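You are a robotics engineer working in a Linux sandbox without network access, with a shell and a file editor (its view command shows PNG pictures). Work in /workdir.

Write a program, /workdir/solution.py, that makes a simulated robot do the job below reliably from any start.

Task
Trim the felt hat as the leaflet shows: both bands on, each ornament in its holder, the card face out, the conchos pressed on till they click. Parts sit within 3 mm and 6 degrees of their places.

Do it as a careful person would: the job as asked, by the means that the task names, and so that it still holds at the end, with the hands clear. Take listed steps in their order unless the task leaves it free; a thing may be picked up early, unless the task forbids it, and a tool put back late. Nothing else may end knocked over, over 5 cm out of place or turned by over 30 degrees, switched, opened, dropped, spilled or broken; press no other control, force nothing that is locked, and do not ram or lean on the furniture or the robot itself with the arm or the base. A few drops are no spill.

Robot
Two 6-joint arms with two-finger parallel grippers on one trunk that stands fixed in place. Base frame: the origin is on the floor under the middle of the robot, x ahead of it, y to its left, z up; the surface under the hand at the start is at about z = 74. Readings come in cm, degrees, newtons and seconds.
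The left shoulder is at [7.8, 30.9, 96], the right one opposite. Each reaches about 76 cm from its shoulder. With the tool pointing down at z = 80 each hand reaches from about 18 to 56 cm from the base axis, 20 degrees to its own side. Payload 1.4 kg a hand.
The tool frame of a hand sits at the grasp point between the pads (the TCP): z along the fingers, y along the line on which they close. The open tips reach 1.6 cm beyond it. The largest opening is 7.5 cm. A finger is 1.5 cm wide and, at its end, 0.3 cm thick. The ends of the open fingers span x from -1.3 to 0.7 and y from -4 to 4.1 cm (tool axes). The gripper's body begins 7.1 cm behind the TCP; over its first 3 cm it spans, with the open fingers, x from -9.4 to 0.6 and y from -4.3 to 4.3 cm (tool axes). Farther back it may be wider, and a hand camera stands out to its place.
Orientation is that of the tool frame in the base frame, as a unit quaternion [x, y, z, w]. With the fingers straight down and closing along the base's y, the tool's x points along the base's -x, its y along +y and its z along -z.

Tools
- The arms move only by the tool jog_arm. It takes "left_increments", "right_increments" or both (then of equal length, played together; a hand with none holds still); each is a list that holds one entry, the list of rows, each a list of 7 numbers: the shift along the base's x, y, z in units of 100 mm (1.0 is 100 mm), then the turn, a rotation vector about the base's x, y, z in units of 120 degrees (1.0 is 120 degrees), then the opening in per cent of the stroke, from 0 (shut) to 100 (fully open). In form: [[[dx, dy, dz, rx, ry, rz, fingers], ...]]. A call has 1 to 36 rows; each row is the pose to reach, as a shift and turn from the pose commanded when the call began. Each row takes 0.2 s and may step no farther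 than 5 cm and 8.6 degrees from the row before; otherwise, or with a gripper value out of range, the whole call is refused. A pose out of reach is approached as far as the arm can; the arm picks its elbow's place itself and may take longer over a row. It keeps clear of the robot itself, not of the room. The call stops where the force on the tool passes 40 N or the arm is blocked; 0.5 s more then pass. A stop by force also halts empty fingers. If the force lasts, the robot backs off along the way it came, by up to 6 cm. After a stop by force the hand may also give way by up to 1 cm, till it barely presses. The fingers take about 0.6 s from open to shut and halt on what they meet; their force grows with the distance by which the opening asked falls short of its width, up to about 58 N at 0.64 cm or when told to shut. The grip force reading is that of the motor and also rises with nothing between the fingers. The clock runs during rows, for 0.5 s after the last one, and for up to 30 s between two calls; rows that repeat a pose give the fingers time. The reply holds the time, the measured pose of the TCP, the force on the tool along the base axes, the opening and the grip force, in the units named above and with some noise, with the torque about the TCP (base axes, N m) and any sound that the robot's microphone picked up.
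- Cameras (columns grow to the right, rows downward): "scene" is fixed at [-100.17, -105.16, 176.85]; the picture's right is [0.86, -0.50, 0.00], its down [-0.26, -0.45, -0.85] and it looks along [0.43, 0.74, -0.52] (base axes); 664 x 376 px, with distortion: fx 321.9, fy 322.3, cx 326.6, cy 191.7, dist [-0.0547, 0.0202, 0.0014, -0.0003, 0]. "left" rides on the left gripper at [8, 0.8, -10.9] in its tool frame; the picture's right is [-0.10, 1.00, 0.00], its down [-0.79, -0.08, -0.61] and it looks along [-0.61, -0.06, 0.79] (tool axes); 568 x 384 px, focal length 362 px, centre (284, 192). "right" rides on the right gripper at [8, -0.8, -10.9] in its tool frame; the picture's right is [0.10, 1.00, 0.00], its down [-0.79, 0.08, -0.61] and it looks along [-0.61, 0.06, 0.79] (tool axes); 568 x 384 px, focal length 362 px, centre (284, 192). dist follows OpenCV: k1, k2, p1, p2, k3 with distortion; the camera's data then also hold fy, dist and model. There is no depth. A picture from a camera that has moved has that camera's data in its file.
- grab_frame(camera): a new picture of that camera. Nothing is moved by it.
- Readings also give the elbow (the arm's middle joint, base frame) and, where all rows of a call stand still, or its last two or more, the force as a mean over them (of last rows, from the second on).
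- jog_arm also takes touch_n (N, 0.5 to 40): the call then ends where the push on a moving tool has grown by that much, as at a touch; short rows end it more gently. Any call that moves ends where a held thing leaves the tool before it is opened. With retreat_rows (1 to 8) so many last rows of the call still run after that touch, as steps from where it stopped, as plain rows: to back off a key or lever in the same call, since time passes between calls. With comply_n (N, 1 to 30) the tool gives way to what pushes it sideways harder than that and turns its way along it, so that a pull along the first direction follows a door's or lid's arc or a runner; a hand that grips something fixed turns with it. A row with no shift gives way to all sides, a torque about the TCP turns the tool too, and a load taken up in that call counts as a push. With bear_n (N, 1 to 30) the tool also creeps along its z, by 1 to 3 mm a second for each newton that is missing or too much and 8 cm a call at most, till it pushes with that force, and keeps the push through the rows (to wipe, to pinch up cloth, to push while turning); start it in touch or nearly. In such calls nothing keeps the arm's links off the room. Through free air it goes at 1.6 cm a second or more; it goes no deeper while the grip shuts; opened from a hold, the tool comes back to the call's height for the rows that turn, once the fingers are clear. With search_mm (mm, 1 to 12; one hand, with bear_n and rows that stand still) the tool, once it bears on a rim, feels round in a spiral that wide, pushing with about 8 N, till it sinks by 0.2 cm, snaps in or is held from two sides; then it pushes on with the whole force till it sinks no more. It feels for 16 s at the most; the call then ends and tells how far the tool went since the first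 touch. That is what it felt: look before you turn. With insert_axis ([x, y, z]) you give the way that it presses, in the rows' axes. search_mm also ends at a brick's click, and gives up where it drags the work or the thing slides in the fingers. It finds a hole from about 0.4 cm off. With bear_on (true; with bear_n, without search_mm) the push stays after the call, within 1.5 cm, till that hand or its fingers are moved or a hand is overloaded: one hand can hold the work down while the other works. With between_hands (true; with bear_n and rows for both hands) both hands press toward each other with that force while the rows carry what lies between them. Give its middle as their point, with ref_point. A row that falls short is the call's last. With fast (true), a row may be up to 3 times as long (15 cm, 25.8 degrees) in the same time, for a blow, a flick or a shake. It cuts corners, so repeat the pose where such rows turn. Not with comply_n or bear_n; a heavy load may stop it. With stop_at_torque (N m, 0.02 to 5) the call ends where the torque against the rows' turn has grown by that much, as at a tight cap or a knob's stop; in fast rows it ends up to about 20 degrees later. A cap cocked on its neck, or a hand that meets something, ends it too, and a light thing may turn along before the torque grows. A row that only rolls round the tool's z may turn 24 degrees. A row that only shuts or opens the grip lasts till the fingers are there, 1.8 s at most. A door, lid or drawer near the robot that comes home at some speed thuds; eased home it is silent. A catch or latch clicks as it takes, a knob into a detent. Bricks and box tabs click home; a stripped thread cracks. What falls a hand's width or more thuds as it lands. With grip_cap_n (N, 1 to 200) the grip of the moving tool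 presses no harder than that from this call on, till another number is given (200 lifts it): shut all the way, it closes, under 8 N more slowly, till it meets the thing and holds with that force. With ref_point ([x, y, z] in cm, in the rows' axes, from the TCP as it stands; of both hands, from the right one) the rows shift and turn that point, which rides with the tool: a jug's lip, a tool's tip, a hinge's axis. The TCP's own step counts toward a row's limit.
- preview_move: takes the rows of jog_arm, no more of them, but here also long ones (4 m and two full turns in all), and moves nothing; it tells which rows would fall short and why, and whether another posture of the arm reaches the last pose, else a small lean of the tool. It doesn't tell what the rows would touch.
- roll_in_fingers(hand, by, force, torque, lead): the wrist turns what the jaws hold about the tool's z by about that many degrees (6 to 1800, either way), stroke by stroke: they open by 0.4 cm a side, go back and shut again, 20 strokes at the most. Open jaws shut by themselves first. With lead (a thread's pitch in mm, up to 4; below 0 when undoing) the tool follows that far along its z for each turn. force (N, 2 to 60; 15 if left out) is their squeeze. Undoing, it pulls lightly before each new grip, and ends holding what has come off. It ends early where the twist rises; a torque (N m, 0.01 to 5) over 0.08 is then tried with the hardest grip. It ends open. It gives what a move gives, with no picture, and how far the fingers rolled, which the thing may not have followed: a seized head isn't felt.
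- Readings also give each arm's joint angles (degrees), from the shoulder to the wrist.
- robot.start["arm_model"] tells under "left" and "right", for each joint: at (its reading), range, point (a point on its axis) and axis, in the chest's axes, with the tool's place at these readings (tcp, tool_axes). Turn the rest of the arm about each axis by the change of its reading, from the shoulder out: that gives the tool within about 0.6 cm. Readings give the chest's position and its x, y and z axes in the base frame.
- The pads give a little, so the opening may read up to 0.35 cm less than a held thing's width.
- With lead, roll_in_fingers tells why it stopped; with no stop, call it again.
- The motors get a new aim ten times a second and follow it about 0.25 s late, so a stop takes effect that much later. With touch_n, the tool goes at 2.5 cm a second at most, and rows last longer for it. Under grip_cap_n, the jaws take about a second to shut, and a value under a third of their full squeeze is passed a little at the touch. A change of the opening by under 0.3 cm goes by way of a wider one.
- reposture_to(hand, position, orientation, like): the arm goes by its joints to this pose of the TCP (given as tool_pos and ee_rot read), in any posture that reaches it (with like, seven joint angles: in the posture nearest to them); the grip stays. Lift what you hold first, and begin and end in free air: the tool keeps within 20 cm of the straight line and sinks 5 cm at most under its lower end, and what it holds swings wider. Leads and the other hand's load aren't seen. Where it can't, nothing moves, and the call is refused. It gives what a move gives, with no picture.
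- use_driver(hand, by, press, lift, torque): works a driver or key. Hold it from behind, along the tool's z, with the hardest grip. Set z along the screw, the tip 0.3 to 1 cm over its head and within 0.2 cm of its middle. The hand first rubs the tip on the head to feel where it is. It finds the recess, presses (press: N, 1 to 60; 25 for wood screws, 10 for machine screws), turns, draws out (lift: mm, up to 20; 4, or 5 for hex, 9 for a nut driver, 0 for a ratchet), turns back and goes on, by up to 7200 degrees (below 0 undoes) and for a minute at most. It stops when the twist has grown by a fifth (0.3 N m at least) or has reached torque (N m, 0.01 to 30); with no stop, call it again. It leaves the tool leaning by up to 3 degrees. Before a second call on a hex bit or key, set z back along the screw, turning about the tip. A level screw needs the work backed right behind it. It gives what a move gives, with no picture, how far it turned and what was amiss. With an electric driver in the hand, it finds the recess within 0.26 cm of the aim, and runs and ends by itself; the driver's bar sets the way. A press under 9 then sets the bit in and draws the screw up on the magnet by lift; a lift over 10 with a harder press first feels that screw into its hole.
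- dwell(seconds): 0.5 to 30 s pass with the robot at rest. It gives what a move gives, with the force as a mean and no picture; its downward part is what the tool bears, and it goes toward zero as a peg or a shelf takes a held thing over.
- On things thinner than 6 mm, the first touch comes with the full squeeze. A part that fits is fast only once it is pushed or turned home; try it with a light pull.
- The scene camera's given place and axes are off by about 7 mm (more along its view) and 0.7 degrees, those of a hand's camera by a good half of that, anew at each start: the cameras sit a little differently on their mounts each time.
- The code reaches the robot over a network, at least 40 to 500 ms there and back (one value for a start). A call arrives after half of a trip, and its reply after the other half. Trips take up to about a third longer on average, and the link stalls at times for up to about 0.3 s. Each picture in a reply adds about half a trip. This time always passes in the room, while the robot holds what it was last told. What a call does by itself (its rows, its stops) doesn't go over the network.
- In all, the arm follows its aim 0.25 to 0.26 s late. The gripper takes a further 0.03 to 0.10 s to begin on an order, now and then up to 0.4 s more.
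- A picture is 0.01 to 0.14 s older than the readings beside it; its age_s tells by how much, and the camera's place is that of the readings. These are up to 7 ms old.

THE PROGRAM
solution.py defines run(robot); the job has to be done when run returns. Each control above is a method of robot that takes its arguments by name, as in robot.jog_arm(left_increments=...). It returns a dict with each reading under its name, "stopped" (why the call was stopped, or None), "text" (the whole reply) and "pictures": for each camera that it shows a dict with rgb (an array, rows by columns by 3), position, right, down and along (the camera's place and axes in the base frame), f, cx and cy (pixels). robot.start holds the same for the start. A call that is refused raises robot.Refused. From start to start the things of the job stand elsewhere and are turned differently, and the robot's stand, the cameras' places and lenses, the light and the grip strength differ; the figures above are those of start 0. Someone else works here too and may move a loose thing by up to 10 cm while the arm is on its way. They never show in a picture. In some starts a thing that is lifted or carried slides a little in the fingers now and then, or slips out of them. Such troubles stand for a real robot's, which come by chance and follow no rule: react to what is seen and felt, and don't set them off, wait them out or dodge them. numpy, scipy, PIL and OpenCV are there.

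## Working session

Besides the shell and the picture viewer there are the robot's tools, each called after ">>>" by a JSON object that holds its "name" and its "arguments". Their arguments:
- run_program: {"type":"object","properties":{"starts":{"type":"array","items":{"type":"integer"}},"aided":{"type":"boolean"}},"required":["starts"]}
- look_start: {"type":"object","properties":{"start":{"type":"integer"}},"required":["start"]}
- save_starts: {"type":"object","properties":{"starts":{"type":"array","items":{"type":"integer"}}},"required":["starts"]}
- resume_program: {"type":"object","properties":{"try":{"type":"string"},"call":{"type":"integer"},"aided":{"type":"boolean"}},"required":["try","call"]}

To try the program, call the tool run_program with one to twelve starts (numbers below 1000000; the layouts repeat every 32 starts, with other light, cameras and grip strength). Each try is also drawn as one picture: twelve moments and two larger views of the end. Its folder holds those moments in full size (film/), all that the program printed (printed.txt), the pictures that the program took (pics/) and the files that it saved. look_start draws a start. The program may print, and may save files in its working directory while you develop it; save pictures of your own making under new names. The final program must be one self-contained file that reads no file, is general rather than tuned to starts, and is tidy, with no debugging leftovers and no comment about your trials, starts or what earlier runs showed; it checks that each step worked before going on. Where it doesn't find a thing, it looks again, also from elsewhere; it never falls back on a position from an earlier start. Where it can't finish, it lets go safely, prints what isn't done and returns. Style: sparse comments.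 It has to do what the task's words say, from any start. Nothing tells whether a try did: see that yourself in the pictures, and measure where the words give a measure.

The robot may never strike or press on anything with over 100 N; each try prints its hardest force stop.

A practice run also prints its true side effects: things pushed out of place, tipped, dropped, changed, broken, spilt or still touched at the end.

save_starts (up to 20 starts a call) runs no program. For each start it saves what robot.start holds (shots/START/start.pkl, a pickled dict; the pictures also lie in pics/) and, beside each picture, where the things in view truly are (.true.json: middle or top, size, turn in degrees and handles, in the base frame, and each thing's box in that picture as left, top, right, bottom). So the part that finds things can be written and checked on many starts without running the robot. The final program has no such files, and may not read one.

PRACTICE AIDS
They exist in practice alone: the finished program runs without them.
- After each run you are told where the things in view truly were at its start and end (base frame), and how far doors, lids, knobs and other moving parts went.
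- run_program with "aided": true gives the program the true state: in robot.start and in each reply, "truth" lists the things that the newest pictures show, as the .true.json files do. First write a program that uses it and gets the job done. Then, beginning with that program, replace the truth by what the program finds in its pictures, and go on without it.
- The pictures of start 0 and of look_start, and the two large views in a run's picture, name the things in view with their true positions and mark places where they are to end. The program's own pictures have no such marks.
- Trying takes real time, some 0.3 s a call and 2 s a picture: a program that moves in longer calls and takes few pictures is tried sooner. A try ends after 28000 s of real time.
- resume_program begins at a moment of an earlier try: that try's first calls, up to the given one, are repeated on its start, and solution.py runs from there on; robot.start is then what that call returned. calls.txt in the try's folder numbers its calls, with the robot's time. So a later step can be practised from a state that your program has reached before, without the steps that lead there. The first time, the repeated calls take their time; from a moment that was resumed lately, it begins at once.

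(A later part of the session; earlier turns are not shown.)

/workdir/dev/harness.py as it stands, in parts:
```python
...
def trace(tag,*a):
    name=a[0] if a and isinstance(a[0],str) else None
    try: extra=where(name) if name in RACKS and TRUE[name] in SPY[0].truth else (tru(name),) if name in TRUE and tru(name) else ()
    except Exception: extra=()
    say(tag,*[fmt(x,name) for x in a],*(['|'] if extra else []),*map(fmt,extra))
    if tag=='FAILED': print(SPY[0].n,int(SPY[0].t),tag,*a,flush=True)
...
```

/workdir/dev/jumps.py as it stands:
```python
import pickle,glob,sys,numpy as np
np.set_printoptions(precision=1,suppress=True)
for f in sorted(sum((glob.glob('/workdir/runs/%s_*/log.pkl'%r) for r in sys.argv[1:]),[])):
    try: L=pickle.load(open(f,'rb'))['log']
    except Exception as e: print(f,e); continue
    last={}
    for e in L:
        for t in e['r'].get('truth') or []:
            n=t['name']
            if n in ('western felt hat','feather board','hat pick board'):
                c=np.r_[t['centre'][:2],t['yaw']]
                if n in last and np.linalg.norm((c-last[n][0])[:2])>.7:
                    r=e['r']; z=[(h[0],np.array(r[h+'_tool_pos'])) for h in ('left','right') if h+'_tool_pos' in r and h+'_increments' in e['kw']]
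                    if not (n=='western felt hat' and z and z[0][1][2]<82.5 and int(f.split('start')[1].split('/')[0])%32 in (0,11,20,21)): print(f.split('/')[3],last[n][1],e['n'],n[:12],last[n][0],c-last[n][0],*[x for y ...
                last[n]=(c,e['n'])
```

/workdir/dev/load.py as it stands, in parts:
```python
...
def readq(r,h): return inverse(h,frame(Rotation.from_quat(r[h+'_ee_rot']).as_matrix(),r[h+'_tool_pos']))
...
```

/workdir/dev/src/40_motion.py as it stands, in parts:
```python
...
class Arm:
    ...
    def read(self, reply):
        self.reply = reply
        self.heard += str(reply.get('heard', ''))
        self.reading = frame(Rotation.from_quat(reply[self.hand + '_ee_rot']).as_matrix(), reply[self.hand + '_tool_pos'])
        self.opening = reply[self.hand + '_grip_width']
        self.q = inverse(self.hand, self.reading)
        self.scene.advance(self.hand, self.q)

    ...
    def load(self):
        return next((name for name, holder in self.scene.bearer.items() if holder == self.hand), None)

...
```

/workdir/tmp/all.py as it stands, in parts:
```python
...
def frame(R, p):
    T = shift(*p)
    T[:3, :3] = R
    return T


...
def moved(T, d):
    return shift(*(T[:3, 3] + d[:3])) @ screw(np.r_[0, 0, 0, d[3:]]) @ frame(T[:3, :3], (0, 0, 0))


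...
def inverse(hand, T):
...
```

>>> {"name": "run_program", "arguments": {"starts": [256,257,258,260,267,270,276,278,280,282,283,285], "aided": true}}

```text
start 256: the program ran to its end; ended at 1411 s after 1126 calls; force stops 0; side effects: none; picture: runs/040_start256/film.png
truly, at the start (base frame, cm): western felt hat middle [38.7, -17.4, 79.6], turned 90.0 degrees; leather hat band middle [33.8, 12.6, 76.2], turned -90.0 degrees; turquoise bead hat band middle [33.7, -48.8, 76.0], turned -88.0 degrees; barred pheasant feather middle [49.1, 15.8, 82.6], turned -90.0 degrees; teal feather middle [49.4, 4.2, 82.0], turned -90.0 degrees; red feather middle [49.2, 21.6, 81.4], turned -90.0 degrees; dried button flower middle [49.2, 10.0, 80.3], turned -90.0 degrees; heart hat pick middle [50.0, -45.0, 78.5], turned -88.0 degrees; daisy hat pick middle [50.3, -50.8, 78.6], turned -87.0 degrees; small playing card middle [49.5, -39.4, 77.8], turned -88.0 degrees; silver concho middle [26.5, 27.3, 74.5], turned -142.0 degrees; feather board middle [37.5, 13.0, 75.9], turned -90.0 degrees; hat pick board middle [38.2, -48.6, 75.5], turned -88.0 degrees
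truly, at the end (base frame, cm): western felt hat middle [38.8, -15.7, 79.6], turned -93.0 degrees; leather hat band middle [38.2, -15.6, 75.9], turned -92.0 degrees; turquoise bead hat band middle [38.7, -15.6, 77.7], turned -93.0 degrees; barred pheasant feather middle [36.4, -5.5, 82.6], turned -111.0 degrees; teal feather middle [33.2, -6.2, 81.9], turned -105.0 degrees; red feather middle [31.4, -9.2, 81.4], turned -101.0 degrees; dried button flower middle [29.9, -11.9, 80.3], turned -97.0 degrees; star hat pick middle [30.8, -21.3, 78.7], turned -84.0 degrees; heart hat pick middle [33.0, -24.2, 78.5], turned -80.0 degrees; daisy hat pick middle [36.1, -26.0, 78.6], turned -69.0 degrees; small playing card middle [29.4, -15.8, 77.8], turned -92.0 degrees; silver concho middle [33.7, -28.4, 75.1], turned 102.0 degrees; silver concho middle [38.1, -29.5, 75.1], turned -142.0 degrees; hat pick board middle [38.2, -48.6, 75.5], turned -87.0 degrees; feather board middle [37.5, 13.0, 75.9], turned -90.0 degrees
596 690 FAILED concho 1 the concho 1 is not where it was
not done [] 1410

start 257: the program ran to its end; ended at 2210 s after 1859 calls; force stops 0; side effects: none; picture: runs/040_start257/film.png
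truly, at the start (base frame, cm): western felt hat middle [48.3, -8.0, 79.6], turned -88.0 degrees; leather hat band middle [39.1, 24.5, 76.2], turned -95.0 degrees; turquoise bead hat band middle [35.9, -41.9, 76.0], turned -85.0 degrees; barred pheasant feather middle [54.7, 26.1, 82.6], turned -95.0 degrees; teal feather middle [53.8, 14.6, 82.0], turned -95.0 degrees; red feather middle [55.2, 31.9, 81.4], turned -95.0 degrees; star hat pick middle [53.0, -48.9, 78.7], turned -85.0 degrees; heart hat pick middle [52.0, -37.3, 78.5], turned -85.0 degrees; daisy hat pick middle [52.5, -43.1, 78.6], turned -85.0 degrees; small playing card middle [51.2, -31.7, 77.8], turned -85.0 degrees; hat pick board middle [40.3, -41.5, 75.5], turned -85.0 degrees; feather board middle [42.8, 24.5, 75.9], turned -95.0 degrees
truly, at the end (base frame, cm): western felt hat middle [46.5, -12.7, 79.6], turned -84.0 degrees; leather hat band middle [46.0, -12.7, 75.9], turned -87.0 degrees; turquoise bead hat band middle [46.6, -12.7, 77.7], turned -85.0 degrees; barred pheasant feather middle [52.2, 21.1, 82.6], turned 151.0 degrees; teal feather middle [40.7, -3.6, 81.9], turned -101.0 degrees; red feather middle [38.0, -6.4, 81.4], turned -96.0 degrees; dried button flower middle [37.2, -9.9, 80.3], turned -93.0 degrees; star hat pick middle [38.9, -18.9, 78.7], turned -80.0 degrees; heart hat pick middle [41.7, -21.8, 78.5], turned -75.0 degrees; daisy hat pick middle [44.7, -23.6, 78.6], turned -69.0 degrees; small playing card middle [37.2, -13.6, 77.8], turned -87.0 degrees; silver concho middle [43.4, -25.9, 75.1], turned 31.0 degrees; hat pick board middle [40.1, -41.9, 75.5], turned -86.0 degrees; feather board middle [39.8, 20.2, 75.9], turned -101.0 degrees
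346 512 FAILED concho 1 the hat is not where it was
532 712 FAILED concho 1 a concho does not click on
720 901 FAILED concho 1 a concho does not click on
1482 1599 FAILED star a place is out of reach
1782 2074 FAILED pheasant the pheasant is not where it was
1799 2104 FAILED pheasant the pheasant is not where it was
1820 2139 FAILED pheasant the pheasant is not where it was
1837 2170 FAILED pheasant the pheasant is not where it was
1857 2203 FAILED pheasant the pheasant is not where it was
not done [('pheasant', 'the pheasant is not where it was')] 2209

start 258: the program ran to its end; ended at 1130 s after 770 calls; force stops 0; side effects: none; picture: runs/040_start258/film.png
truly, at the start (base frame, cm): western felt hat middle [42.5, -9.0, 79.6], turned -90.0 degrees; leather hat band middle [33.8, 21.5, 76.2], turned -92.0 degrees; turquoise bead hat band middle [31.8, -40.7, 76.0], turned -94.0 degrees; barred pheasant feather middle [49.3, 24.2, 82.6], turned -92.0 degrees; teal feather middle [49.2, 12.6, 82.0], turned -92.0 degrees; red feather middle [49.5, 30.0, 81.4], turned -92.0 degrees; dried button flower middle [49.1, 18.4, 80.3], turned -92.0 degrees; heart hat pick middle [48.5, -38.7, 78.5], turned -94.0 degrees; small playing card middle [48.5, -33.0, 77.8], turned -94.0 degrees; silver concho middle [41.4, 43.2, 74.5], turned 119.0 degrees; silver concho middle [46.2, 26.2, 75.3], turned -156.0 degrees; silver concho middle [50.6, 43.9, 74.5], turned -151.0 degrees; feather board middle [37.5, 21.8, 75.9], turned -92.0 degrees; hat pick board middle [36.3, -41.0, 75.5], turned -94.0 degrees; hat trimming leaflet middle [71.7, -6.9, 87.3], turned -87.0 degrees
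truly, at the end (base frame, cm): western felt hat middle [42.8, -8.7, 79.6], turned -90.0 degrees; leather hat band middle [42.2, -8.6, 75.9], turned -88.0 degrees; turquoise bead hat band middle [42.7, -8.5, 77.7], turned -90.0 degrees; barred pheasant feather middle [39.8, 1.3, 82.6], turned -106.0 degrees; teal feather middle [36.9, -0.3, 81.9], turned -102.0 degrees; red feather middle [35.3, -2.2, 81.4], turned -95.0 degrees; dried button flower middle [33.3, -5.4, 80.3], turned -94.0 degrees; star hat pick middle [35.0, -14.7, 78.7], turned -81.0 degrees; heart hat pick middle [37.6, -17.5, 78.5], turned -76.0 degrees; daisy hat pick middle [40.8, -19.1, 78.6], turned -70.0 degrees; small playing card middle [33.4, -9.4, 77.8], turned -88.0 degrees; silver concho middle [38.3, -21.5, 75.1], turned -40.0 degrees; silver concho middle [47.1, -21.5, 75.0], turned 24.0 degrees; silver concho middle [42.7, -22.5, 75.1], turned 159.0 degrees; hat pick board middle [36.3, -41.0, 75.5], turned -94.0 degrees; feather board middle [37.5, 21.8, 75.9], turned -92.0 degrees
not done [] 1130

start 260: the program ran to its end; ended at 1138 s after 857 calls; force stops 0; side effects: none; picture: runs/040_start260/film.png
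truly, at the start (base frame, cm): western felt hat middle [38.7, -4.6, 79.6], turned -87.0 degrees; leather hat band middle [28.8, 27.6, 76.2], turned -90.0 degrees; turquoise bead hat band middle [28.3, -36.2, 76.0], turned -91.0 degrees; barred pheasant feather middle [44.1, 30.8, 82.6], turned -90.0 degrees; teal feather middle [44.4, 19.2, 82.0], turned -90.0 degrees; red feather middle [44.2, 36.6, 81.4], turned -90.0 degrees; dried button flower middle [44.2, 25.0, 80.3], turned -90.0 degrees; star hat pick middle [44.6, -45.0, 78.7], turned -91.0 degrees; heart hat pick middle [44.9, -33.5, 78.5], turned -91.0 degrees; daisy hat pick middle [44.7, -39.2, 78.6], turned -91.0 degrees; small playing card middle [44.7, -27.8, 77.8], turned -91.0 degrees; silver concho middle [38.8, 49.4, 74.5], turned 62.0 degrees; hat pick board middle [32.8, -36.3, 75.5], turned -91.0 degrees; feather board middle [32.5, 28.0, 75.9], turned -90.0 degrees
truly, at the end (base frame, cm): western felt hat middle [38.7, -4.6, 79.6], turned -87.0 degrees; leather hat band middle [38.0, -4.8, 75.9], turned -88.0 degrees; turquoise bead hat band middle [38.7, -4.7, 77.7], turned -84.0 degrees; barred pheasant feather middle [35.8, 5.8, 82.6], turned -106.0 degrees; teal feather middle [32.6, 4.4, 81.9], turned -101.0 degrees; red feather middle [30.9, 1.2, 81.4], turned -97.0 degrees; dried button flower middle [29.4, -1.8, 80.3], turned -93.0 degrees; star hat pick middle [30.9, -10.9, 78.7], turned -81.0 degrees; heart hat pick middle [33.5, -13.8, 78.5], turned -76.0 degrees; daisy hat pick middle [36.8, -15.3, 78.6], turned -70.0 degrees; small playing card middle [29.1, -5.7, 77.8], turned -87.0 degrees; silver concho middle [43.7, -17.2, 75.0], turned -13.0 degrees; silver concho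 middle [34.9, -17.7, 75.0], turned -106.0 degrees; silver concho middle [39.4, -18.4, 75.1], turned -70.0 degrees; hat pick board middle [32.8, -36.3, 75.5], turned -91.0 degrees; feather board middle [32.5, 28.0, 75.9], turned -90.0 degrees
not done [] 1138

start 267: the program ran to its end; ended at 1629 s after 1262 calls; force stops 0; side effects: none; picture: runs/040_start267/film.png
truly, at the start (base frame, cm): western felt hat middle [34.9, -4.8, 79.6], turned 5.0 degrees; leather hat band middle [28.8, 27.6, 76.2], turned -90.0 degrees; turquoise bead hat band middle [25.0, -35.1, 76.0], turned -91.0 degrees; barred pheasant feather middle [44.1, 30.8, 82.6], turned -90.0 degrees; teal feather middle [44.4, 19.2, 82.0], turned -90.0 degrees; red feather middle [44.2, 36.6, 81.4], turned -90.0 degrees; dried button flower middle [44.2, 25.0, 80.3], turned -90.0 degrees; star hat pick middle [41.3, -43.8, 78.7], turned -90.0 degrees; heart hat pick middle [41.4, -32.2, 78.5], turned -90.0 degrees; daisy hat pick middle [41.3, -38.0, 78.6], turned -90.0 degrees; small playing card middle [41.2, -26.6, 77.8], turned -91.0 degrees; silver concho middle [42.7, 44.4, 74.5], turned -31.0 degrees; hat pick board middle [29.5, -35.2, 75.5], turned -91.0 degrees; feather board middle [32.5, 28.0, 75.9], turned -90.0 degrees
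truly, at the end (base frame, cm): western felt hat middle [34.5, -4.7, 79.6], turned -87.0 degrees; leather hat band middle [34.1, -4.8, 75.9], turned -85.0 degrees; turquoise bead hat band middle [34.6, -4.7, 77.7], turned -85.0 degrees; barred pheasant feather middle [31.1, 5.4, 82.6], turned -104.0 degrees; teal feather middle [28.2, 3.8, 82.0], turned -98.0 degrees; red feather middle [26.6, 0.9, 81.4], turned -93.0 degrees; dried button flower middle [25.1, -2.1, 80.3], turned -89.0 degrees; star hat pick middle [27.4, -11.3, 78.7], turned -78.0 degrees; daisy hat pick middle [33.3, -15.3, 78.6], turned -67.0 degrees; small playing card middle [25.2, -6.0, 77.8], turned -87.0 degrees; silver concho middle [30.8, -17.8, 75.1], turned 178.0 degrees; silver concho middle [35.3, -18.5, 75.1], turned -77.0 degrees; silver concho middle [39.7, -17.3, 75.2], turned 174.0 degrees; hat pick board middle [29.4, -35.1, 75.5], turned -90.0 degrees; feather board middle [32.5, 28.1, 75.9], turned -90.0 degrees
475 606 FAILED concho 1 the concho 1 is not where it was
not done [] 1629

start 270: the program ran to its end; ended at 1088 s after 859 calls; force stops 0; side effects: none; picture: runs/040_start270/film.png
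truly, at the start (base frame, cm): western felt hat middle [35.6, -9.5, 79.6], turned -91.0 degrees; leather hat band middle [28.3, 22.9, 76.2], turned -86.0 degrees; turquoise bead hat band middle [28.6, -41.2, 76.0], turned -86.0 degrees; barred pheasant feather middle [43.3, 27.2, 82.6], turned -86.0 degrees; teal feather middle [44.5, 15.7, 82.0], turned -86.0 degrees; red feather middle [42.9, 33.0, 81.4], turned -86.0 degrees; dried button flower middle [43.8, 21.5, 80.3], turned -86.0 degrees; star hat pick middle [45.5, -48.6, 78.7], turned -86.0 degrees; heart hat pick middle [44.8, -37.1, 78.5], turned -86.0 degrees; daisy hat pick middle [45.2, -42.8, 78.6], turned -86.0 degrees; small playing card middle [44.2, -31.4, 77.8], turned -86.0 degrees; silver concho middle [46.7, 33.7, 75.1], turned -65.0 degrees; silver concho middle [41.4, 12.3, 75.3], turned 98.0 degrees; silver concho middle [47.7, 27.0, 74.9], turned 66.0 degrees; hat pick board middle [33.0, -40.9, 75.5], turned -86.0 degrees; feather board middle [31.9, 23.6, 75.9], turned -86.0 degrees
truly, at the end (base frame, cm): western felt hat middle [35.5, -9.0, 79.6], turned -90.0 degrees; leather hat band middle [34.9, -9.0, 75.9], turned -88.0 degrees; turquoise bead hat band middle [35.3, -9.0, 77.7], turned -90.0 degrees; barred pheasant feather middle [32.5, 1.3, 82.6], turned -106.0 degrees; teal feather middle [29.4, 0.0, 82.0], turned -101.0 degrees; red feather middle [27.7, -3.1, 81.4], turned -97.0 degrees; dried button flower middle [26.2, -6.0, 80.3], turned -93.0 degrees; star hat pick middle [27.9, -15.3, 78.7], turned -81.0 degrees; heart hat pick middle [30.1, -17.9, 78.5], turned -75.0 degrees; daisy hat pick middle [33.5, -19.5, 78.6], turned -70.0 degrees; small playing card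 middle [25.9, -9.9, 77.8], turned -88.0 degrees; silver concho middle [35.4, -22.8, 75.1], turned 75.0 degrees; silver concho middle [30.9, -21.9, 75.1], turned 159.0 degrees; silver concho middle [39.8, -22.0, 75.1], turned 0.0 degrees; hat pick board middle [33.0, -40.9, 75.5], turned -86.0 degrees; feather board middle [31.9, 23.6, 75.9], turned -86.0 degrees
33 116 FAILED leather band the leather band is not where it was
not done [] 1087

start 276: the program ran to its end; ended at 1432 s after 907 calls; force stops 0; side effects: none; picture: runs/040_start276/film.png
truly, at the start (base frame, cm): western felt hat middle [43.2, -21.2, 79.6], turned -4.0 degrees; leather hat band middle [38.8, 12.6, 76.2], turned -90.0 degrees; turquoise bead hat band middle [38.0, -51.0, 76.0], turned -90.0 degrees; barred pheasant feather middle [54.1, 15.8, 82.6], turned -90.0 degrees; teal feather middle [54.4, 4.2, 82.0], turned -90.0 degrees; red feather middle [54.2, 21.6, 81.4], turned -90.0 degrees; dried button flower middle [54.2, 10.0, 80.3], turned -90.0 degrees; heart hat pick middle [54.5, -48.0, 78.5], turned -90.0 degrees; small playing card middle [54.2, -42.3, 77.8], turned -90.0 degrees; silver concho middle [35.7, 26.8, 74.5], turned -116.0 degrees; silver concho middle [62.4, -1.4, 74.5], turned -73.0 degrees; silver concho middle [50.4, -2.5, 74.5], turned -4.0 degrees; hat pick board middle [42.5, -51.0, 75.5], turned -90.0 degrees; feather board middle [42.5, 13.0, 75.9], turned -90.0 degrees
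truly, at the end (base frame, cm): western felt hat middle [42.5, -17.4, 79.6], turned -85.0 degrees; leather hat band middle [42.1, -17.4, 75.9], turned -85.0 degrees; turquoise bead hat band middle [42.5, -17.2, 77.7], turned -85.0 degrees; barred pheasant feather middle [38.8, -6.9, 82.6], turned -103.0 degrees; teal feather middle [36.2, -8.4, 81.9], turned -97.0 degrees; red feather middle [34.4, -11.9, 81.4], turned -95.0 degrees; dried button flower middle [33.4, -14.8, 80.3], turned -89.0 degrees; star hat pick middle [35.4, -24.1, 78.7], turned -80.0 degrees; heart hat pick middle [38.1, -26.8, 78.5], turned -71.0 degrees; daisy hat pick middle [41.1, -28.2, 78.6], turned -67.0 degrees; small playing card middle [33.3, -18.7, 77.8], turned -85.0 degrees; silver concho middle [39.3, -30.6, 75.1], turned -89.0 degrees; silver concho middle [48.1, -29.8, 75.1], turned -38.0 degrees; silver concho middle [43.8, -31.1, 75.1], turned 32.0 degrees; hat pick board middle [42.7, -51.0, 75.5], turned -90.0 degrees
145 300 FAILED leather band the leather band is not where it was
647 1022 FAILED daisy the hat is not where it was
not done [] 1432

start 278: the program ran to its end; ended at 1604 s after 1353 calls; force stops 0; side effects: none; picture: runs/040_start278/film.png
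truly, at the start (base frame, cm): western felt hat middle [47.5, -14.0, 79.6], turned -90.0 degrees; leather hat band middle [38.0, 17.5, 76.2], turned -86.0 degrees; turquoise bead hat band middle [38.6, -45.6, 76.0], turned -88.0 degrees; barred pheasant feather middle [53.2, 21.7, 82.6], turned -86.0 degrees; teal feather middle [54.2, 10.1, 82.0], turned -86.0 degrees; red feather middle [52.8, 27.5, 81.4], turned -86.0 degrees; star hat pick middle [55.3, -53.6, 78.7], turned -88.0 degrees; heart hat pick middle [55.0, -42.0, 78.5], turned -88.0 degrees; daisy hat pick middle [55.1, -47.8, 78.6], turned -88.0 degrees; small playing card middle [54.5, -36.4, 77.8], turned -88.0 degrees; hat pick board middle [43.1, -45.4, 75.5], turned -88.0 degrees; feather board middle [41.7, 18.1, 75.9], turned -86.0 degrees
truly, at the end (base frame, cm): western felt hat middle [47.7, -13.5, 79.6], turned -90.0 degrees; leather hat band middle [47.2, -13.7, 75.9], turned -87.0 degrees; turquoise bead hat band middle [47.7, -13.6, 77.7], turned -89.0 degrees; barred pheasant feather middle [44.4, -3.8, 82.6], turned -106.0 degrees; teal feather middle [40.3, -7.8, 78.4], turned -173.0 degrees; red feather middle [39.3, -7.7, 81.4], turned -102.0 degrees; dried button flower middle [38.5, -10.8, 80.3], turned -93.0 degrees; star hat pick middle [39.9, -20.2, 78.7], turned -79.0 degrees; heart hat pick middle [55.0, -42.0, 78.5], turned -88.0 degrees; daisy hat pick middle [45.9, -24.4, 78.6], turned -69.0 degrees; small playing card middle [38.1, -14.7, 77.8], turned -87.0 degrees; silver concho middle [52.2, -26.4, 75.1], turned -96.0 degrees; silver concho middle [47.8, -27.3, 75.1], turned 145.0 degrees; silver concho middle [43.3, -26.5, 75.1], turned -157.0 degrees; hat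 pick board middle [43.1, -45.4, 75.5], turned -88.0 degrees; feather board middle [44.4, 19.9, 75.9], turned -85.0 degrees
206 399 FAILED concho 1 the concho 1 is not where it was
875 855 FAILED concho 3 the concho 3 is not where it was
1041 1060 FAILED heart a place is out of reach
1050 1079 FAILED heart a place is out of reach
1059 1098 FAILED heart a place is out of reach
1068 1117 FAILED heart a place is out of reach
1077 1136 FAILED heart a place is out of reach
1086 1156 FAILED daisy a place is out of reach
1096 1177 FAILED daisy a place is out of reach
1298 1507 FAILED teal the teal is not seated
1306 1524 FAILED teal the teal has fallen
not done [('heart', 'a place is out of reach'), ('teal', 'the teal has fallen')] 1604

start 280: the program ran to its end; ended at 2123 s after 1818 calls; force stops 0; side effects: none; picture: runs/040_start280/film.png
truly, at the start (base frame, cm): western felt hat middle [47.1, -18.0, 79.6], turned -93.0 degrees; leather hat band middle [37.0, 14.6, 76.2], turned -93.0 degrees; turquoise bead hat band middle [36.4, -50.5, 76.0], turned -87.0 degrees; barred pheasant feather middle [52.5, 17.0, 82.6], turned -93.0 degrees; red feather middle [52.8, 22.8, 81.4], turned -93.0 degrees; dried button flower middle [52.2, 11.3, 80.3], turned -93.0 degrees; star hat pick middle [53.2, -58.2, 78.7], turned -87.0 degrees; heart hat pick middle [52.7, -46.6, 78.5], turned -87.0 degrees; daisy hat pick middle [52.9, -52.4, 78.6], turned -87.0 degrees; small playing card middle [52.2, -41.0, 77.8], turned -87.0 degrees; hat pick board middle [40.9, -50.3, 75.5], turned -87.0 degrees; feather board middle [40.7, 14.8, 75.9], turned -93.0 degrees
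truly, at the end (base frame, cm): western felt hat middle [44.6, -15.0, 79.6], turned -89.0 degrees; leather hat band middle [44.1, -15.2, 75.9], turned -84.0 degrees; turquoise bead hat band middle [44.6, -15.1, 77.7], turned -84.0 degrees; barred pheasant feather middle [40.6, -4.4, 82.6], turned -102.0 degrees; teal feather middle [38.4, -6.3, 81.9], turned -98.0 degrees; red feather middle [34.1, -2.8, 75.0], turned -148.0 degrees; dried button flower middle [35.6, -12.7, 80.3], turned -89.0 degrees; star hat pick middle [49.6, -47.9, 75.5], turned 97.0 degrees; heart hat pick middle [38.0, -25.6, 75.0], turned -1.0 degrees; daisy hat pick middle [43.3, -25.7, 78.6], turned -66.0 degrees; small playing card middle [35.4, -16.7, 77.8], turned -84.0 degrees; silver concho middle [49.3, -27.8, 75.1], turned 41.0 degrees; silver concho middle [44.9, -28.8, 75.1], turned -52.0 degrees; silver concho middle [40.4, -28.0, 75.1], turned -94.0 degrees; hat pick board middle [40.9, -50.3, 75.5], turned -87.0 degrees; feather board middle [40.6, 14.8, 75.9], turned -93.0 degrees
972 1041 FAILED star the star does not go into its holder
1077 1144 FAILED star the star does not go into its holder
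1193 1260 FAILED star the star does not go into its holder
1301 1371 FAILED star the star does not go into its holder
1416 1484 FAILED star the star does not go into its holder
1501 1603 FAILED heart the heart is not seated
1510 1622 FAILED heart the heart has fallen
1711 1951 FAILED red the red is not seated
1720 1973 FAILED red the red has fallen
not done [('star', 'the star does not go into its holder'), ('heart', 'the heart has fallen'), ('red', 'the red has fallen')] 2122

start 282: the program ran to its end; ended at 1643 s after 1038 calls; force stops 0; side effects: none; picture: runs/040_start282/film.png
truly, at the start (base frame, cm): western felt hat middle [47.5, -14.0, 79.6], turned -90.0 degrees; leather hat band middle [37.1, 16.7, 76.2], turned -90.0 degrees; turquoise bead hat band middle [37.0, -46.4, 76.0], turned -85.0 degrees; barred pheasant feather middle [52.5, 19.8, 82.6], turned -90.0 degrees; teal feather middle [52.7, 8.2, 82.0], turned -90.0 degrees; dried button flower middle [52.5, 14.0, 80.3], turned -90.0 degrees; star hat pick middle [54.2, -53.4, 78.7], turned -85.0 degrees; heart hat pick middle [53.2, -41.9, 78.5], turned -85.0 degrees; daisy hat pick middle [53.7, -47.6, 78.6], turned -85.0 degrees; small playing card middle [52.4, -36.2, 77.8], turned -85.0 degrees; silver concho middle [45.8, 34.7, 74.5], turned -10.0 degrees; silver concho middle [50.9, 34.7, 74.5], turned -110.0 degrees; silver concho middle [56.2, 5.8, 75.1], turned 78.0 degrees; hat pick board middle [41.5, -46.0, 75.5], turned -85.0 degrees; feather board middle [40.8, 17.1, 75.9], turned -90.0 degrees
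truly, at the end (base frame, cm): western felt hat middle [46.3, -15.6, 79.6], turned -91.0 degrees; leather hat band middle [45.8, -15.7, 75.9], turned -88.0 degrees; turquoise bead hat band middle [46.3, -15.6, 77.7], turned -85.0 degrees; barred pheasant feather middle [65.2, 8.3, 83.5], turned -5.0 degrees; red feather middle [69.8, 11.3, 82.3], turned -150.0 degrees; star hat pick middle [38.7, -21.8, 78.7], turned -82.0 degrees; heart hat pick middle [41.0, -24.8, 78.5], turned -75.0 degrees; daisy hat pick middle [44.5, -26.2, 78.6], turned -70.0 degrees; small playing card middle [37.0, -16.5, 77.8], turned -88.0 degrees; hat pick board middle [41.5, -46.1, 75.5], turned -85.0 degrees
502 693 FAILED concho 3 the concho 3 is not where it was
664 771 FAILED concho 3 the left arm stopped on its way: stopped in row 23 (left hand): the arm was blocked; the commanded pose is now the measured one
668 778 FAILED concho 3 a concho is not where it was
718 909 FAILED concho 3 the hat is not where it was
883 1166 FAILED daisy a place is out of reach
951 1293 FAILED flower the feather board is not where it was
958 1313 FAILED flower the feather board is not where it was
965 1335 FAILED flower the feather board is not to be found
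967 1352 FAILED flower the feather board is not where it was
974 1374 FAILED flower the feather board is not to be found
976 1390 FAILED red the feather board is not where it was
983 1410 FAILED red the feather board is not to be found
985 1428 FAILED red the feather board is not where it was
992 1448 FAILED red the feather board is not to be found
994 1465 FAILED red the feather board is not where it was
997 1472 FAILED teal the feather board is not where it was
1004 1493 FAILED teal the feather board is not to be found
1006 1511 FAILED teal the feather board is not where it was
1013 1532 FAILED teal the feather board is not to be found
1015 1550 FAILED teal the feather board is not where it was
1018 1557 FAILED pheasant the feather board is not where it was
1025 1578 FAILED pheasant the feather board is not to be found
1027 1595 FAILED pheasant the feather board is not where it was
1033 1614 FAILED pheasant the feather board is not to be found
1035 1632 FAILED pheasant the feather board is not where it was
not done [('flower', 'the feather board is not to be found'), ('red', 'the feather board is not where it was'), ('teal', 'the feather board is not where it was'), ('pheasant', 'the feather board is not where it was')] 1643

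start 283: the program ran to its end; ended at 1549 s after 1061 calls; force stops 0; side effects: none; picture: runs/040_start283/film.png
truly, at the start (base frame, cm): western felt hat middle [42.5, -19.0, 79.6], turned -90.0 degrees; leather hat band middle [33.1, 14.3, 76.2], turned -82.0 degrees; turquoise bead hat band middle [32.6, -51.3, 76.0], turned -83.0 degrees; barred pheasant feather middle [47.9, 19.5, 82.6], turned -82.0 degrees; teal feather middle [49.7, 8.0, 82.0], turned -82.0 degrees; red feather middle [47.1, 25.2, 81.4], turned -82.0 degrees; dried button flower middle [48.7, 13.8, 80.3], turned -82.0 degrees; heart hat pick middle [48.6, -46.4, 78.5], turned -83.0 degrees; daisy hat pick middle [49.3, -52.1, 78.6], turned -83.0 degrees; small playing card middle [47.7, -40.8, 77.8], turned -83.0 degrees; silver concho middle [63.3, 15.3, 74.5], turned 103.0 degrees; silver concho middle [52.8, 6.1, 75.3], turned -83.0 degrees; hat pick board middle [37.1, -50.8, 75.5], turned -83.0 degrees; feather board middle [36.7, 15.2, 75.9], turned -82.0 degrees; hat trimming leaflet middle [73.0, -18.9, 87.3], turned -78.0 degrees
truly, at the end (base frame, cm): western felt hat middle [42.6, -18.5, 79.6], turned -90.0 degrees; leather hat band middle [42.0, -18.6, 75.9], turned -89.0 degrees; turquoise bead hat band middle [42.6, -18.6, 77.7], turned -88.0 degrees; red feather middle [34.3, -12.1, 81.4], turned -98.0 degrees; dried button flower middle [33.3, -14.8, 80.3], turned -94.0 degrees; star hat pick middle [34.9, -24.7, 78.7], turned -82.0 degrees; heart hat pick middle [37.2, -27.4, 78.5], turned -78.0 degrees; daisy hat pick middle [40.6, -29.1, 78.6], turned -71.0 degrees; small playing card middle [33.1, -19.4, 77.8], turned -89.0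 degrees; silver concho middle [38.2, -31.4, 75.1], turned -70.0 degrees; silver concho middle [47.0, -31.4, 75.2], turned 138.0 degrees; silver concho middle [42.6, -32.3, 75.1], turned -83.0 degrees; hat pick board middle [37.2, -50.8, 75.5], turned -83.0 degrees; feather board middle [36.7, 15.2, 75.9], turned -82.0 degrees
205 397 FAILED concho 1 the concho 1 slipped out of the fingers
538 639 FAILED concho 3 there is no free way
544 726 FAILED concho 3 a concho is out of reach
557 755 FAILED star a place is out of reach
950 1364 FAILED concho 3 the concho 3 is not where it was
969 1395 FAILED concho 3 the concho 3 is not where it was
not done [] 1548

start 285: the program ran to its end; ended at 1692 s after 1468 calls; force stops 1, the hardest at 42 N; side effects: none; picture: runs/040_start285/film.png
truly, at the start (base frame, cm): western felt hat middle [38.9, 1.1, 79.6], turned -91.0 degrees; leather hat band middle [27.8, 32.5, 76.2], turned -94.0 degrees; turquoise bead hat band middle [25.4, -30.1, 76.0], turned -88.0 degrees; barred pheasant feather middle [43.3, 34.7, 82.6], turned -93.0 degrees; teal feather middle [42.9, 23.1, 82.0], turned -94.0 degrees; red feather middle [43.7, 40.5, 81.4], turned -93.0 degrees; star hat pick middle [42.1, -38.1, 78.7], turned -88.0 degrees; heart hat pick middle [41.7, -26.5, 78.5], turned -88.0 degrees; daisy hat pick middle [41.9, -32.3, 78.6], turned -88.0 degrees; small playing card middle [41.3, -20.9, 77.8], turned -88.0 degrees; silver concho middle [28.3, 32.5, 75.3], turned -94.0 degrees; hat pick board middle [29.9, -30.0, 75.5], turned -88.0 degrees; feather board middle [31.5, 32.6, 75.9], turned -94.0 degrees
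truly, at the end (base frame, cm): western felt hat middle [38.4, -1.1, 79.6], turned -91.0 degrees; leather hat band middle [37.8, -1.1, 75.9], turned -89.0 degrees; turquoise bead hat band middle [38.3, -1.0, 77.7], turned 88.0 degrees; barred pheasant feather middle [35.5, 9.3, 82.6], turned -107.0 degrees; teal feather middle [32.8, 7.8, 82.0], turned -102.0 degrees; red feather middle [30.6, 4.9, 81.4], turned -97.0 degrees; dried button flower middle [29.3, 2.1, 80.3], turned -94.0 degrees; star hat pick middle [30.5, -7.1, 78.7], turned -82.0 degrees; daisy hat pick middle [36.2, -11.5, 78.6], turned -71.0 degrees; small playing card middle [29.0, -1.7, 77.8], turned -89.0 degrees; silver concho middle [42.5, -14.0, 75.0], turned -26.0 degrees; silver concho middle [33.7, -13.9, 75.1], turned -42.0 degrees; silver concho middle [38.1, -14.9, 75.1], turned -148.0 degrees; hat pick board middle [29.8, -30.4, 75.5], turned -89.0 degrees; feather board middle [32.4, 29.7, 75.9], turned -103.0 degrees
251 383 FAILED concho 1 the concho 1 is not where it was
421 515 FAILED concho 1 the concho 1 is not where it was
615 650 FAILED concho 1 the concho 1 is not where it was
840 794 FAILED concho 1 the fingers land on the concho 1
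875 838 FAILED concho 1 the hat is not where it was
not done [] 1692
```

```bash
cd /workdir; cat > dev/tr.sh <<'E'
#!/bin/bash
# tr.sh RUN_startS a b [width] [exclude-regex]
awk -v a=$2 -v b=$3 '{n=substr($1,2)+0; if(n>=a&&n<=b)print}' /workdir/runs/$1/trace.txt | grep -vE "${5:-^NOTHING}" | sed 's/  */ /g; s/\[ /[/g; s/\([0-9]\)0\([ )]\)/\1\2/g' | cut -c1-${4:-190}
E
chmod +x dev/tr.sh; sed -i 's/; s\/\\(\[0-9\]\\)0\\(\[ )\]\\)\/\\1\\2\/g//' dev/tr.sh; dev/tr.sh 040_start282 440 670 170 "press|refit" | tail -32; timeout 100 python3 dev/jumps.py 040 | cut -c1-200 | head -50
```

```text
[474 590s] plan drag concho 3 left (6.43) [1.75 3.03 0. ] 0 (-90 18 (0 0))
[478 652s] over concho 3 feather 0/12 hat 44/46 concho 15/21 [56.25 5.92 74.55] [55.02 3.94 76.02] ([56.2 5.8 75.1] 36)
[481 656s] over concho 3 feather 0/12 hat 38/41 concho 13/22 [56.24 5.91 74.56] [55.21 4.01 75.5 ] ([56.2 5.8 75.1] 36)
[485 660s] over concho 3 feather 13/17 hat 15/27 concho 0/22 [56.24 5.92 74.56] [55.05 3.98 74.44] ([56.2 5.8 75.1] 36)
[490 675s] regain feather board [0.65 0.74 -0. -0. 0. 1.93] 46 52 | ((41.20 17.90 75.90) -88.00 0 (74.00 77.80))
[492 682s] inspect concho 3 ((19 0) (59 18) (37 0) (48 23)) [57.41 8.15 74.52] ([57.6 8.1 74.9] 23)
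[499 685s] fetch concho 3 6.06 left 38.00
[502 693s] take concho 3 hat 21/27 concho 0/33
[502 693s] FAILED concho 3 the concho 3 is not where it was
[508 708s] inspect concho 3 ((19 0) (56 21) (18 0) (47 24)) [57.37 7.97 74.5 ] ([57.6 8.1 74.9] 23)
[661 712s] plan drag concho 3 left (7.12) [0.91 3.38 0. ] 0 (-90 18 (0 0))
[663 770s] CALL ["left joints allow a turn about the tool's z of: [130.0, -110.0]", 'stops so far: 1', 'stopped in row 23 (left hand): the arm was blocked; the commanded 
[664 771s] FAILED concho 3 the left arm stopped on its way: stopped in row 23 (left hand): the arm was blocked; the commanded pose is now the measured one
[668 778s] inspect concho 3 () None ([57.6 8.1 74.9] 23)
[668 778s] FAILED concho 3 a concho is not where it was
040_start257 267 268 western felt [ 48.3  -7.9 -89. ] [-1.4 -4.3  3. ] l [59.  15.5 75.4]
040_start257 267 268 feather boar [ 42.8  24.5 -95. ] [ -0.5  -5.3 -13. ] l [59.  15.5 75.4]
040_start257 1111 1112 feather boar [  42.1   19.  -108. ] [-2.3 -1.   6. ] l [67.5 14.3 75.2]
040_start257 1373 1374 feather boar [  40.3   18.1 -104. ] [-0.9  2.   3. ] l [51.5 10.5 86.1]
040_start278 177 178 feather boar [ 41.7  18.1 -86. ] [ 0.9  0.3 -1. ] l [50.  23.8 78.8]
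040_start278 440 441 feather boar [ 42.5  18.3 -87. ] [ 0.3 -1.  -2. ] l [57.9 26.8 76.8]
040_start278 644 645 feather boar [ 42.8  17.3 -89. ] [1.1 3.  6. ] l [58.7 26.9 75.8]
040_start280 1565 1566 western felt [ 48.2 -18.1 -88. ] [-1.4  1.6 -1. ] r [ 53.1 -22.7  81.2]
040_start280 1580 1581 western felt [ 46.8 -16.5 -89. ] [-1.4  1.1  0. ] r [ 52.9 -19.7  80.9]
040_start280 1595 1596 western felt [ 45.4 -15.4 -89. ] [-0.8  0.4  0. ] r [ 52.6 -17.6  81. ]
040_start282 485 486 feather boar [ 40.8  17.1 -90. ] [0.4 0.8 2. ] l [57.1  6.4 76.5]
040_start282 662 663 western felt [ 47.5 -13.6 -90. ] [-0.7 -3.4 -2. ] l [65.2  6.8 92.5]
040_start282 662 663 feather boar [ 41.2  17.9 -88. ] [ 15.3  -1.  -61. ] l [65.2  6.8 92.5]
040_start282 938 939 western felt [ 47.  -17.2 -91. ] [-0.7  1.6  0. ] r [ 50.9 -23.   81.1]
040_start285 391 392 western felt [ 39.    1.4 -91. ] [-0.5 -2.5  0. ] l [27.7 16.  78.3]
040_start285 391 392 feather boar [ 31.5  32.6 -94. ] [ 1.1 -3.2 -8. ] l [27.7 16.  78.3]
```

```bash
cd /workdir; export OMP_NUM_THREADS=1; cat dev/load.py | head -40; cat > dev/rows.py <<'E'
exec(open('/workdir/dev/load.py').read())
run,h,n=sys.argv[1],sys.argv[2],int(sys.argv[3]); st=int(sys.argv[4]) if len(sys.argv)>4 else 1
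L=pickle.load(open(f'/workdir/runs/{run}/log.pkl','rb'))['log']
for e in L:
    if e['n']==n:
        T0=frame(Rotation.from_quat(last[h+'_ee_rot']).as_matrix(),last[h+'_tool_pos']); print('start',T0[:3,3],inverse(h,T0),last[h+'_grip_width'])
        for k,r in enumerate(e['kw'][h+'_increments'][0]):
            T=moved(T0,np.array(r[:6])*(10,10,10,120,120,120))
            if k%st==0: print(k,np.round(T[:3,3],1),None if inverse(h,T) is None else np.round(inverse(h,T)))
        print('end',e['r'][h+'_tool_pos'],readq(e['r'],h),e['r'][h+'_wrist_force'],e['r']['time']-last['time'],e['r'].get('stopped'))
    if h+'_tool_pos' in e['r']: last=e['r']
E
python3 dev/rows.py 040_start282 left 663 2
```

```text
import sys,pickle,glob,time,os
_src=''.join(open(f).read() for f in sorted(glob.glob('/workdir/dev/src/[0-9]*.py'))); open('/workdir/tmp/all.py','w').write(_src); exec(compile(_src,'/workdir/tmp/all.py','exec'))
np.set_printoptions(precision=2,suppress=True,linewidth=200)
TRUE={'hat':'western felt hat','leather band':'leather hat band','bead band':'turquoise bead hat band','feather board':'feather board','pick board':'hat pick board','leaflet':'hat trimming leaflet',
 'pheasant':'barred pheasant feather','teal':'teal feather','red':'red feather','flower':'dried button flower','star':'star hat pick','heart':'heart hat pick','daisy':'daisy hat pick','card':'small playing card'}
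def readq(r,h): return inverse(h,frame(Rotation.from_quat(r[h+'_ee_rot']).as_matrix(),r[h+'_tool_pos']))
def oldlog(f,n=None):
    st,L=pickle.load(open(f,'rb')); S=[e for e in L if e['kind']=='shot'][:n]; tr={}
    for r in [st]+[e['g'] for e in S]:
        for t in r.get('truth',[]): tr[t['name'] if 'concho' not in t['name'] else ('concho',)+tuple(t['centre'])]=t
    return st,[Picture(e['h'],e['g']['pictures'][e['h']],readq(e['r'],e['h']),e['r'][e['h']+'_grip_width']) for e in S],tr
def truepose(n,tr):
    t=tr[TRUE[n]]; T=flat(*t['centre'][:2],{'leather band':74.8,'bead band':76}.get(n,74),t['yaw'])
    return T@shift(y=0.45) if n=='leather band' else T
def overlay(sc,p,k=2,names=None):
    I=cv2.resize(np.clip(p.rgb,0,255).astype(np.uint8),None,fx=k,fy=k,interpolation=cv2.INTER_CUBIC)
    for n in names or sc.bearer:
        eye=sc.eye(n,p.hand); E=sc.in_view(n,p,eye)
        if not len(E): continue
        u,nn,_=sight(E,eye,p); o,s=p.find_edges(E,u,nn,2,.65*(n=='hat'))
        for a,ok in zip(u,(s>.1)&(abs(o)<.9)): cv2.circle(I,tuple(np.rint((a+.5)*k-.5).astype(int)),1,(0,255,0) if ok else (255,0,255),-1)
    return I
def tile(ims,cols,out='/workdir/tmp/a.png'):
    ims=list(ims); ims+=[0*ims[0]]*(-len(ims)%cols); cv2.imwrite(out,np.vstack([np.hstack(ims[i:i+cols]) for i in range(0,len(ims),cols)])[...,::-1])
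import json
from PIL import Image
def shots(run):
    """the logged looks of a run: dicts with .pic (Picture), .sc (Scene without cov)"""
    L=pickle.load(open(f'/workdir/runs/{run}/log.pkl','rb'))
    grabs=[e['n'] for e in L['log'] if e['name']=='grab_frame']
    files=sorted(f for f in glob.glob(f'/workdir/runs/{run}/pics/*.png') if not os.path.basename(f).startswith('000_'))
    files.sort(key=lambda f:int(os.path.basename(f).split('_')[0])); files=dict(zip(grabs,files[-len(grabs):]))
    out=[]
    for s in L['shots']:
        f=files.get(s['n'],'/workdir/shots/0/pics/000_%s.png'%s['hand']); j=json.load(open(f[:-4]+'.json')); rgb=np.array(Image.open(f).convert('RGB'))
        k=lambda *a: next(j[x] for x in a if x in j)
        s['data']=dict(rgb=rgb,f=k('f','fx'),cx=j['cx'],cy=j['cy']); s['file']=os.path.basename(f)[:-4]
        s['pic']=Picture(s['hand'],s['data'],s['q'],s['opening']); sc=Scene(); sc.__dict__.update(s['scene']); sc.bearer=s['scene'].get('bearer',s['scene'].get('holder'))
        if 'cov' not in s['scene']: sc.cov=np.zeros((6*len(sc.slot),)*2)
        for h in HANDS:
start [52.63 21.14 91.32] [ -8.94  40.97  63.44  63.83 -18.14 -61.38] 0.08
0 [54.1 19.5 91.5] [-11.  43.  61.  61. -16. -55.]
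2 [56.3 16.3 92.5] [-15.  45.  56.  57. -11. -43.]
4 [58.2 12.6 93.7] [-19.  47.  51.  53.  -7. -32.]
6 [59.7  8.5 95.2] [-23.  49.  46.  48.  -3. -21.]
8 [60.8  4.2 96.9] [-26.  51.  42.  44.   2.  -9.]
10 [60.9  2.3 98.8] [-28.  51.  40.  43.   4.  -4.]
12 [60.6  3.1 93.2] [-27.  56.  39.  45.   4.  -0.]
14 [59.9  3.7 89. ] [-27.  60.  39.  47.   5.   3.]
16 [58.9  4.3 85. ] [-27.  64.  39.  48.   5.   7.]
18 [57.7  5.  81.1] [-27.  68.  38.  50.   5.  10.]
20 [56.2  5.9 77.3] [-26.  72.  38.  52.   6.  13.]
22 [56.2  5.9 77.3] [-26.  72.  38.  52.   6.  13.]
end [65.25, 6.76, 92.49] [-24.08  63.6   28.72  44.23  12.85   9.88] [-8.9, 6.0, -0.4] 6.0 stopped in row 23 (left hand): the arm was blocked; the commanded pose is now the measured one
```

```bash
cd /workdir; export OMP_NUM_THREADS=1; dev/tr.sh 040_start257 240 300 170 "press|refit|look" | head -14; dev/tr.sh 040_start257 1095 1116 170 "press|refit|look" | head; dev/tr.sh 040_start257 1355 1376 170 "press|refit|look"; echo; dev/tr.sh 040_start278 165 182 150;  dev/tr.sh 040_start278 425 443 150; dev/tr.sh 040_start278 630 647 150; echo; dev/tr.sh 040_start285 230 425 150
```

```text
[255 348s] plan drag concho 1 left (7.98) [-0. -8. 0.] -25 (90 18 (-25 -11.25))
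[261 390s] over concho 1 feather 32/37 concho 16/23 [58.67 21.44 74.58] [58.45 23.85 76.18] ([58.6 21.1 74.9] 23)
[265 394s] over concho 1 feather 31/36 concho 0/20 [58.67 21.44 74.58] [58.72 23.65 75.32] ([58.6 21.1 74.9] 23)
[267 396s] over concho 1 feather 34/35 [58.67 21.44 74.58] [58.65 23.57 74.42] ([58.6 21.1 74.9] 23)
[274 416s] inspect concho 1 ((25 0) (0 25)) [58.65 14.62 74. ] ([58.5 14.3 74.5] 0)
[281 420s] fetch concho 1 2.29 left 20.00
[284 428s] take concho 1 feather 0/11 hat 0/31 concho 28/39
[286 431s] take concho 1 feather 0/12 hat 0/29 concho 24/35
[294 442s] grip concho 1 2.24 [0.01 -0.02 -0.07 -0.1 0.16 0.02]
[1097 1214s] plan drag concho 3 left (13.60) [-10.63 -2.85 0. ] 54 (90 28 (54 24.30))
[1103 1244s] over concho 3 concho 28/41 [75.38 17.79 74.01] [78.79 18.95 78.7 ] ([75.4 17.1 74.5] 0)
[1107 1249s] over concho 3 concho 29/42 [75.36 17.78 74.01] [79.23 19.42 79.08] ([75.4 17.1 74.5] 0)
[1111 1255s] over concho 3 concho 28/42 [75.34 17.77 74.01] [78.83 19.48 76.24] ([75.4 17.1 74.5] 0)
[1358 1378s] plan drag concho 3 left (1.94) [-5.31 1.42 0. ] 35 (-90 0 (35 15.75))
[1362 1425s] over concho 3 concho 26/40 [65.61 14.72 74.01] [68.1 14.28 76.05] ([65.7 14.3 74.5] 0)
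[1366 1428s] over concho 3 concho 29/40 [65.54 14.68 74.01] [67.99 14.32 75.43] ([65.7 14.3 74.5] 0)
[1370 1432s] over concho 3 concho 28/40 [65.52 14.68 74.01] [67.91 13.98 74.12] ([65.7 14.3 74.5] 0)
[1375 1449s] regain feather board [-2.3 0.21 0. -0. 0. -5.39] 19 25 | ((39.40 20.10 75.90) -101.00 0 (74.00 77.80))

[170 335s] fetch concho 1 9.04 left 30.00
[173 344s] take concho 1 feather 17/25 concho 22/26
[177 347s] take concho 1 feather 17/24 concho 21/27
[428 604s] plan drag concho 3 left (4.51) [0.91 -3.38 0. ] 0 (90 18 (0 0))
[432 640s] over concho 3 feather 0/17 concho 0/12 [57.67 28.42 74.55] [57.21 30.52 76.41] ([57.4 27.7 75.1] 41)
[436 644s] over concho 3 feather 0/18 [57.67 28.42 74.55] [57.25 30.53 75.83] ([57.4 27.7 75.1] 41)
[440 647s] over concho 3 feather 0/18 [57.67 28.42 74.55] [56.97 30.54 75.04] ([57.4 27.7 75.1] 41)
[632 670s] plan drag concho 3 left (6.07) [0.91 3.38 0. ] -25 (-90 10 (-25 -18.75))
[636 733s] over concho 3 feather 22/27 concho 13/28 [58.79 26.93 74.5 ] [58.18 24.62 76.17] ([58.5 26. 75. ] 27)
[640 737s] over concho 3 feather 21/25 concho 12/22 [58.83 26.92 74.51] [58.35 24.69 75.35] ([58.5 26. 74.9] 27)
[644 740s] over concho 3 feather 15/22 concho 0/21 [58.83 26.91 74.5 ] [58.68 24.77 74.85] ([58.5 26. 74.9] 27)

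[248 362s] fetch concho 1 1.01 left 10.00
[251 383s] take concho 1 feather 49/52 hat 0/14 concho 0/38
[251 383s] FAILED concho 1 the concho 1 is not where it was
[259 399s] inspect concho 1 ((28 0)) [21.64 35.6 74.86] ([28.3 32.5 75.3] 0)
[265 416s] inspect concho 1 ((53 0) (54 0)) [21.46 35.44 74.86] ([22.1 34.9 75.3] 0)
[372 420s] fetch concho 1 2.50 left 30.00
[375 451s] take concho 1 feather 78/79 concho 20/20
[379 455s] take concho 1 feather 66/66 concho 22/26
[384 461s] grip concho 1 2.27 [-0.03 0.01 0.12 -0.2 -0.6 -0.07]
[386 463s] refit concho 1 (25.00 21) [-0.07 -0.03 -0.02 -0.09 0.15 -0.05]
[391 465s] relay concho 1 0.89 left [26. 16. 74.]
[393 471s] refit concho 1 (25.00 22) [-0.02 -0. 0.02 -0.01 -0.05 -0.01]
[408 497s] take concho 1 feather 0/16 leather 0/51 hat 0/65 concho 21/40
[410 500s] take concho 1 feather 0/16 leather 0/41 hat 0/55 concho 25/40
[419 512s] grip concho 1 0.06 [0.1 0.02 0.75 0.5 -0.07 0. ]
[421 515s] FAILED concho 1 the concho 1 is not where it was
```

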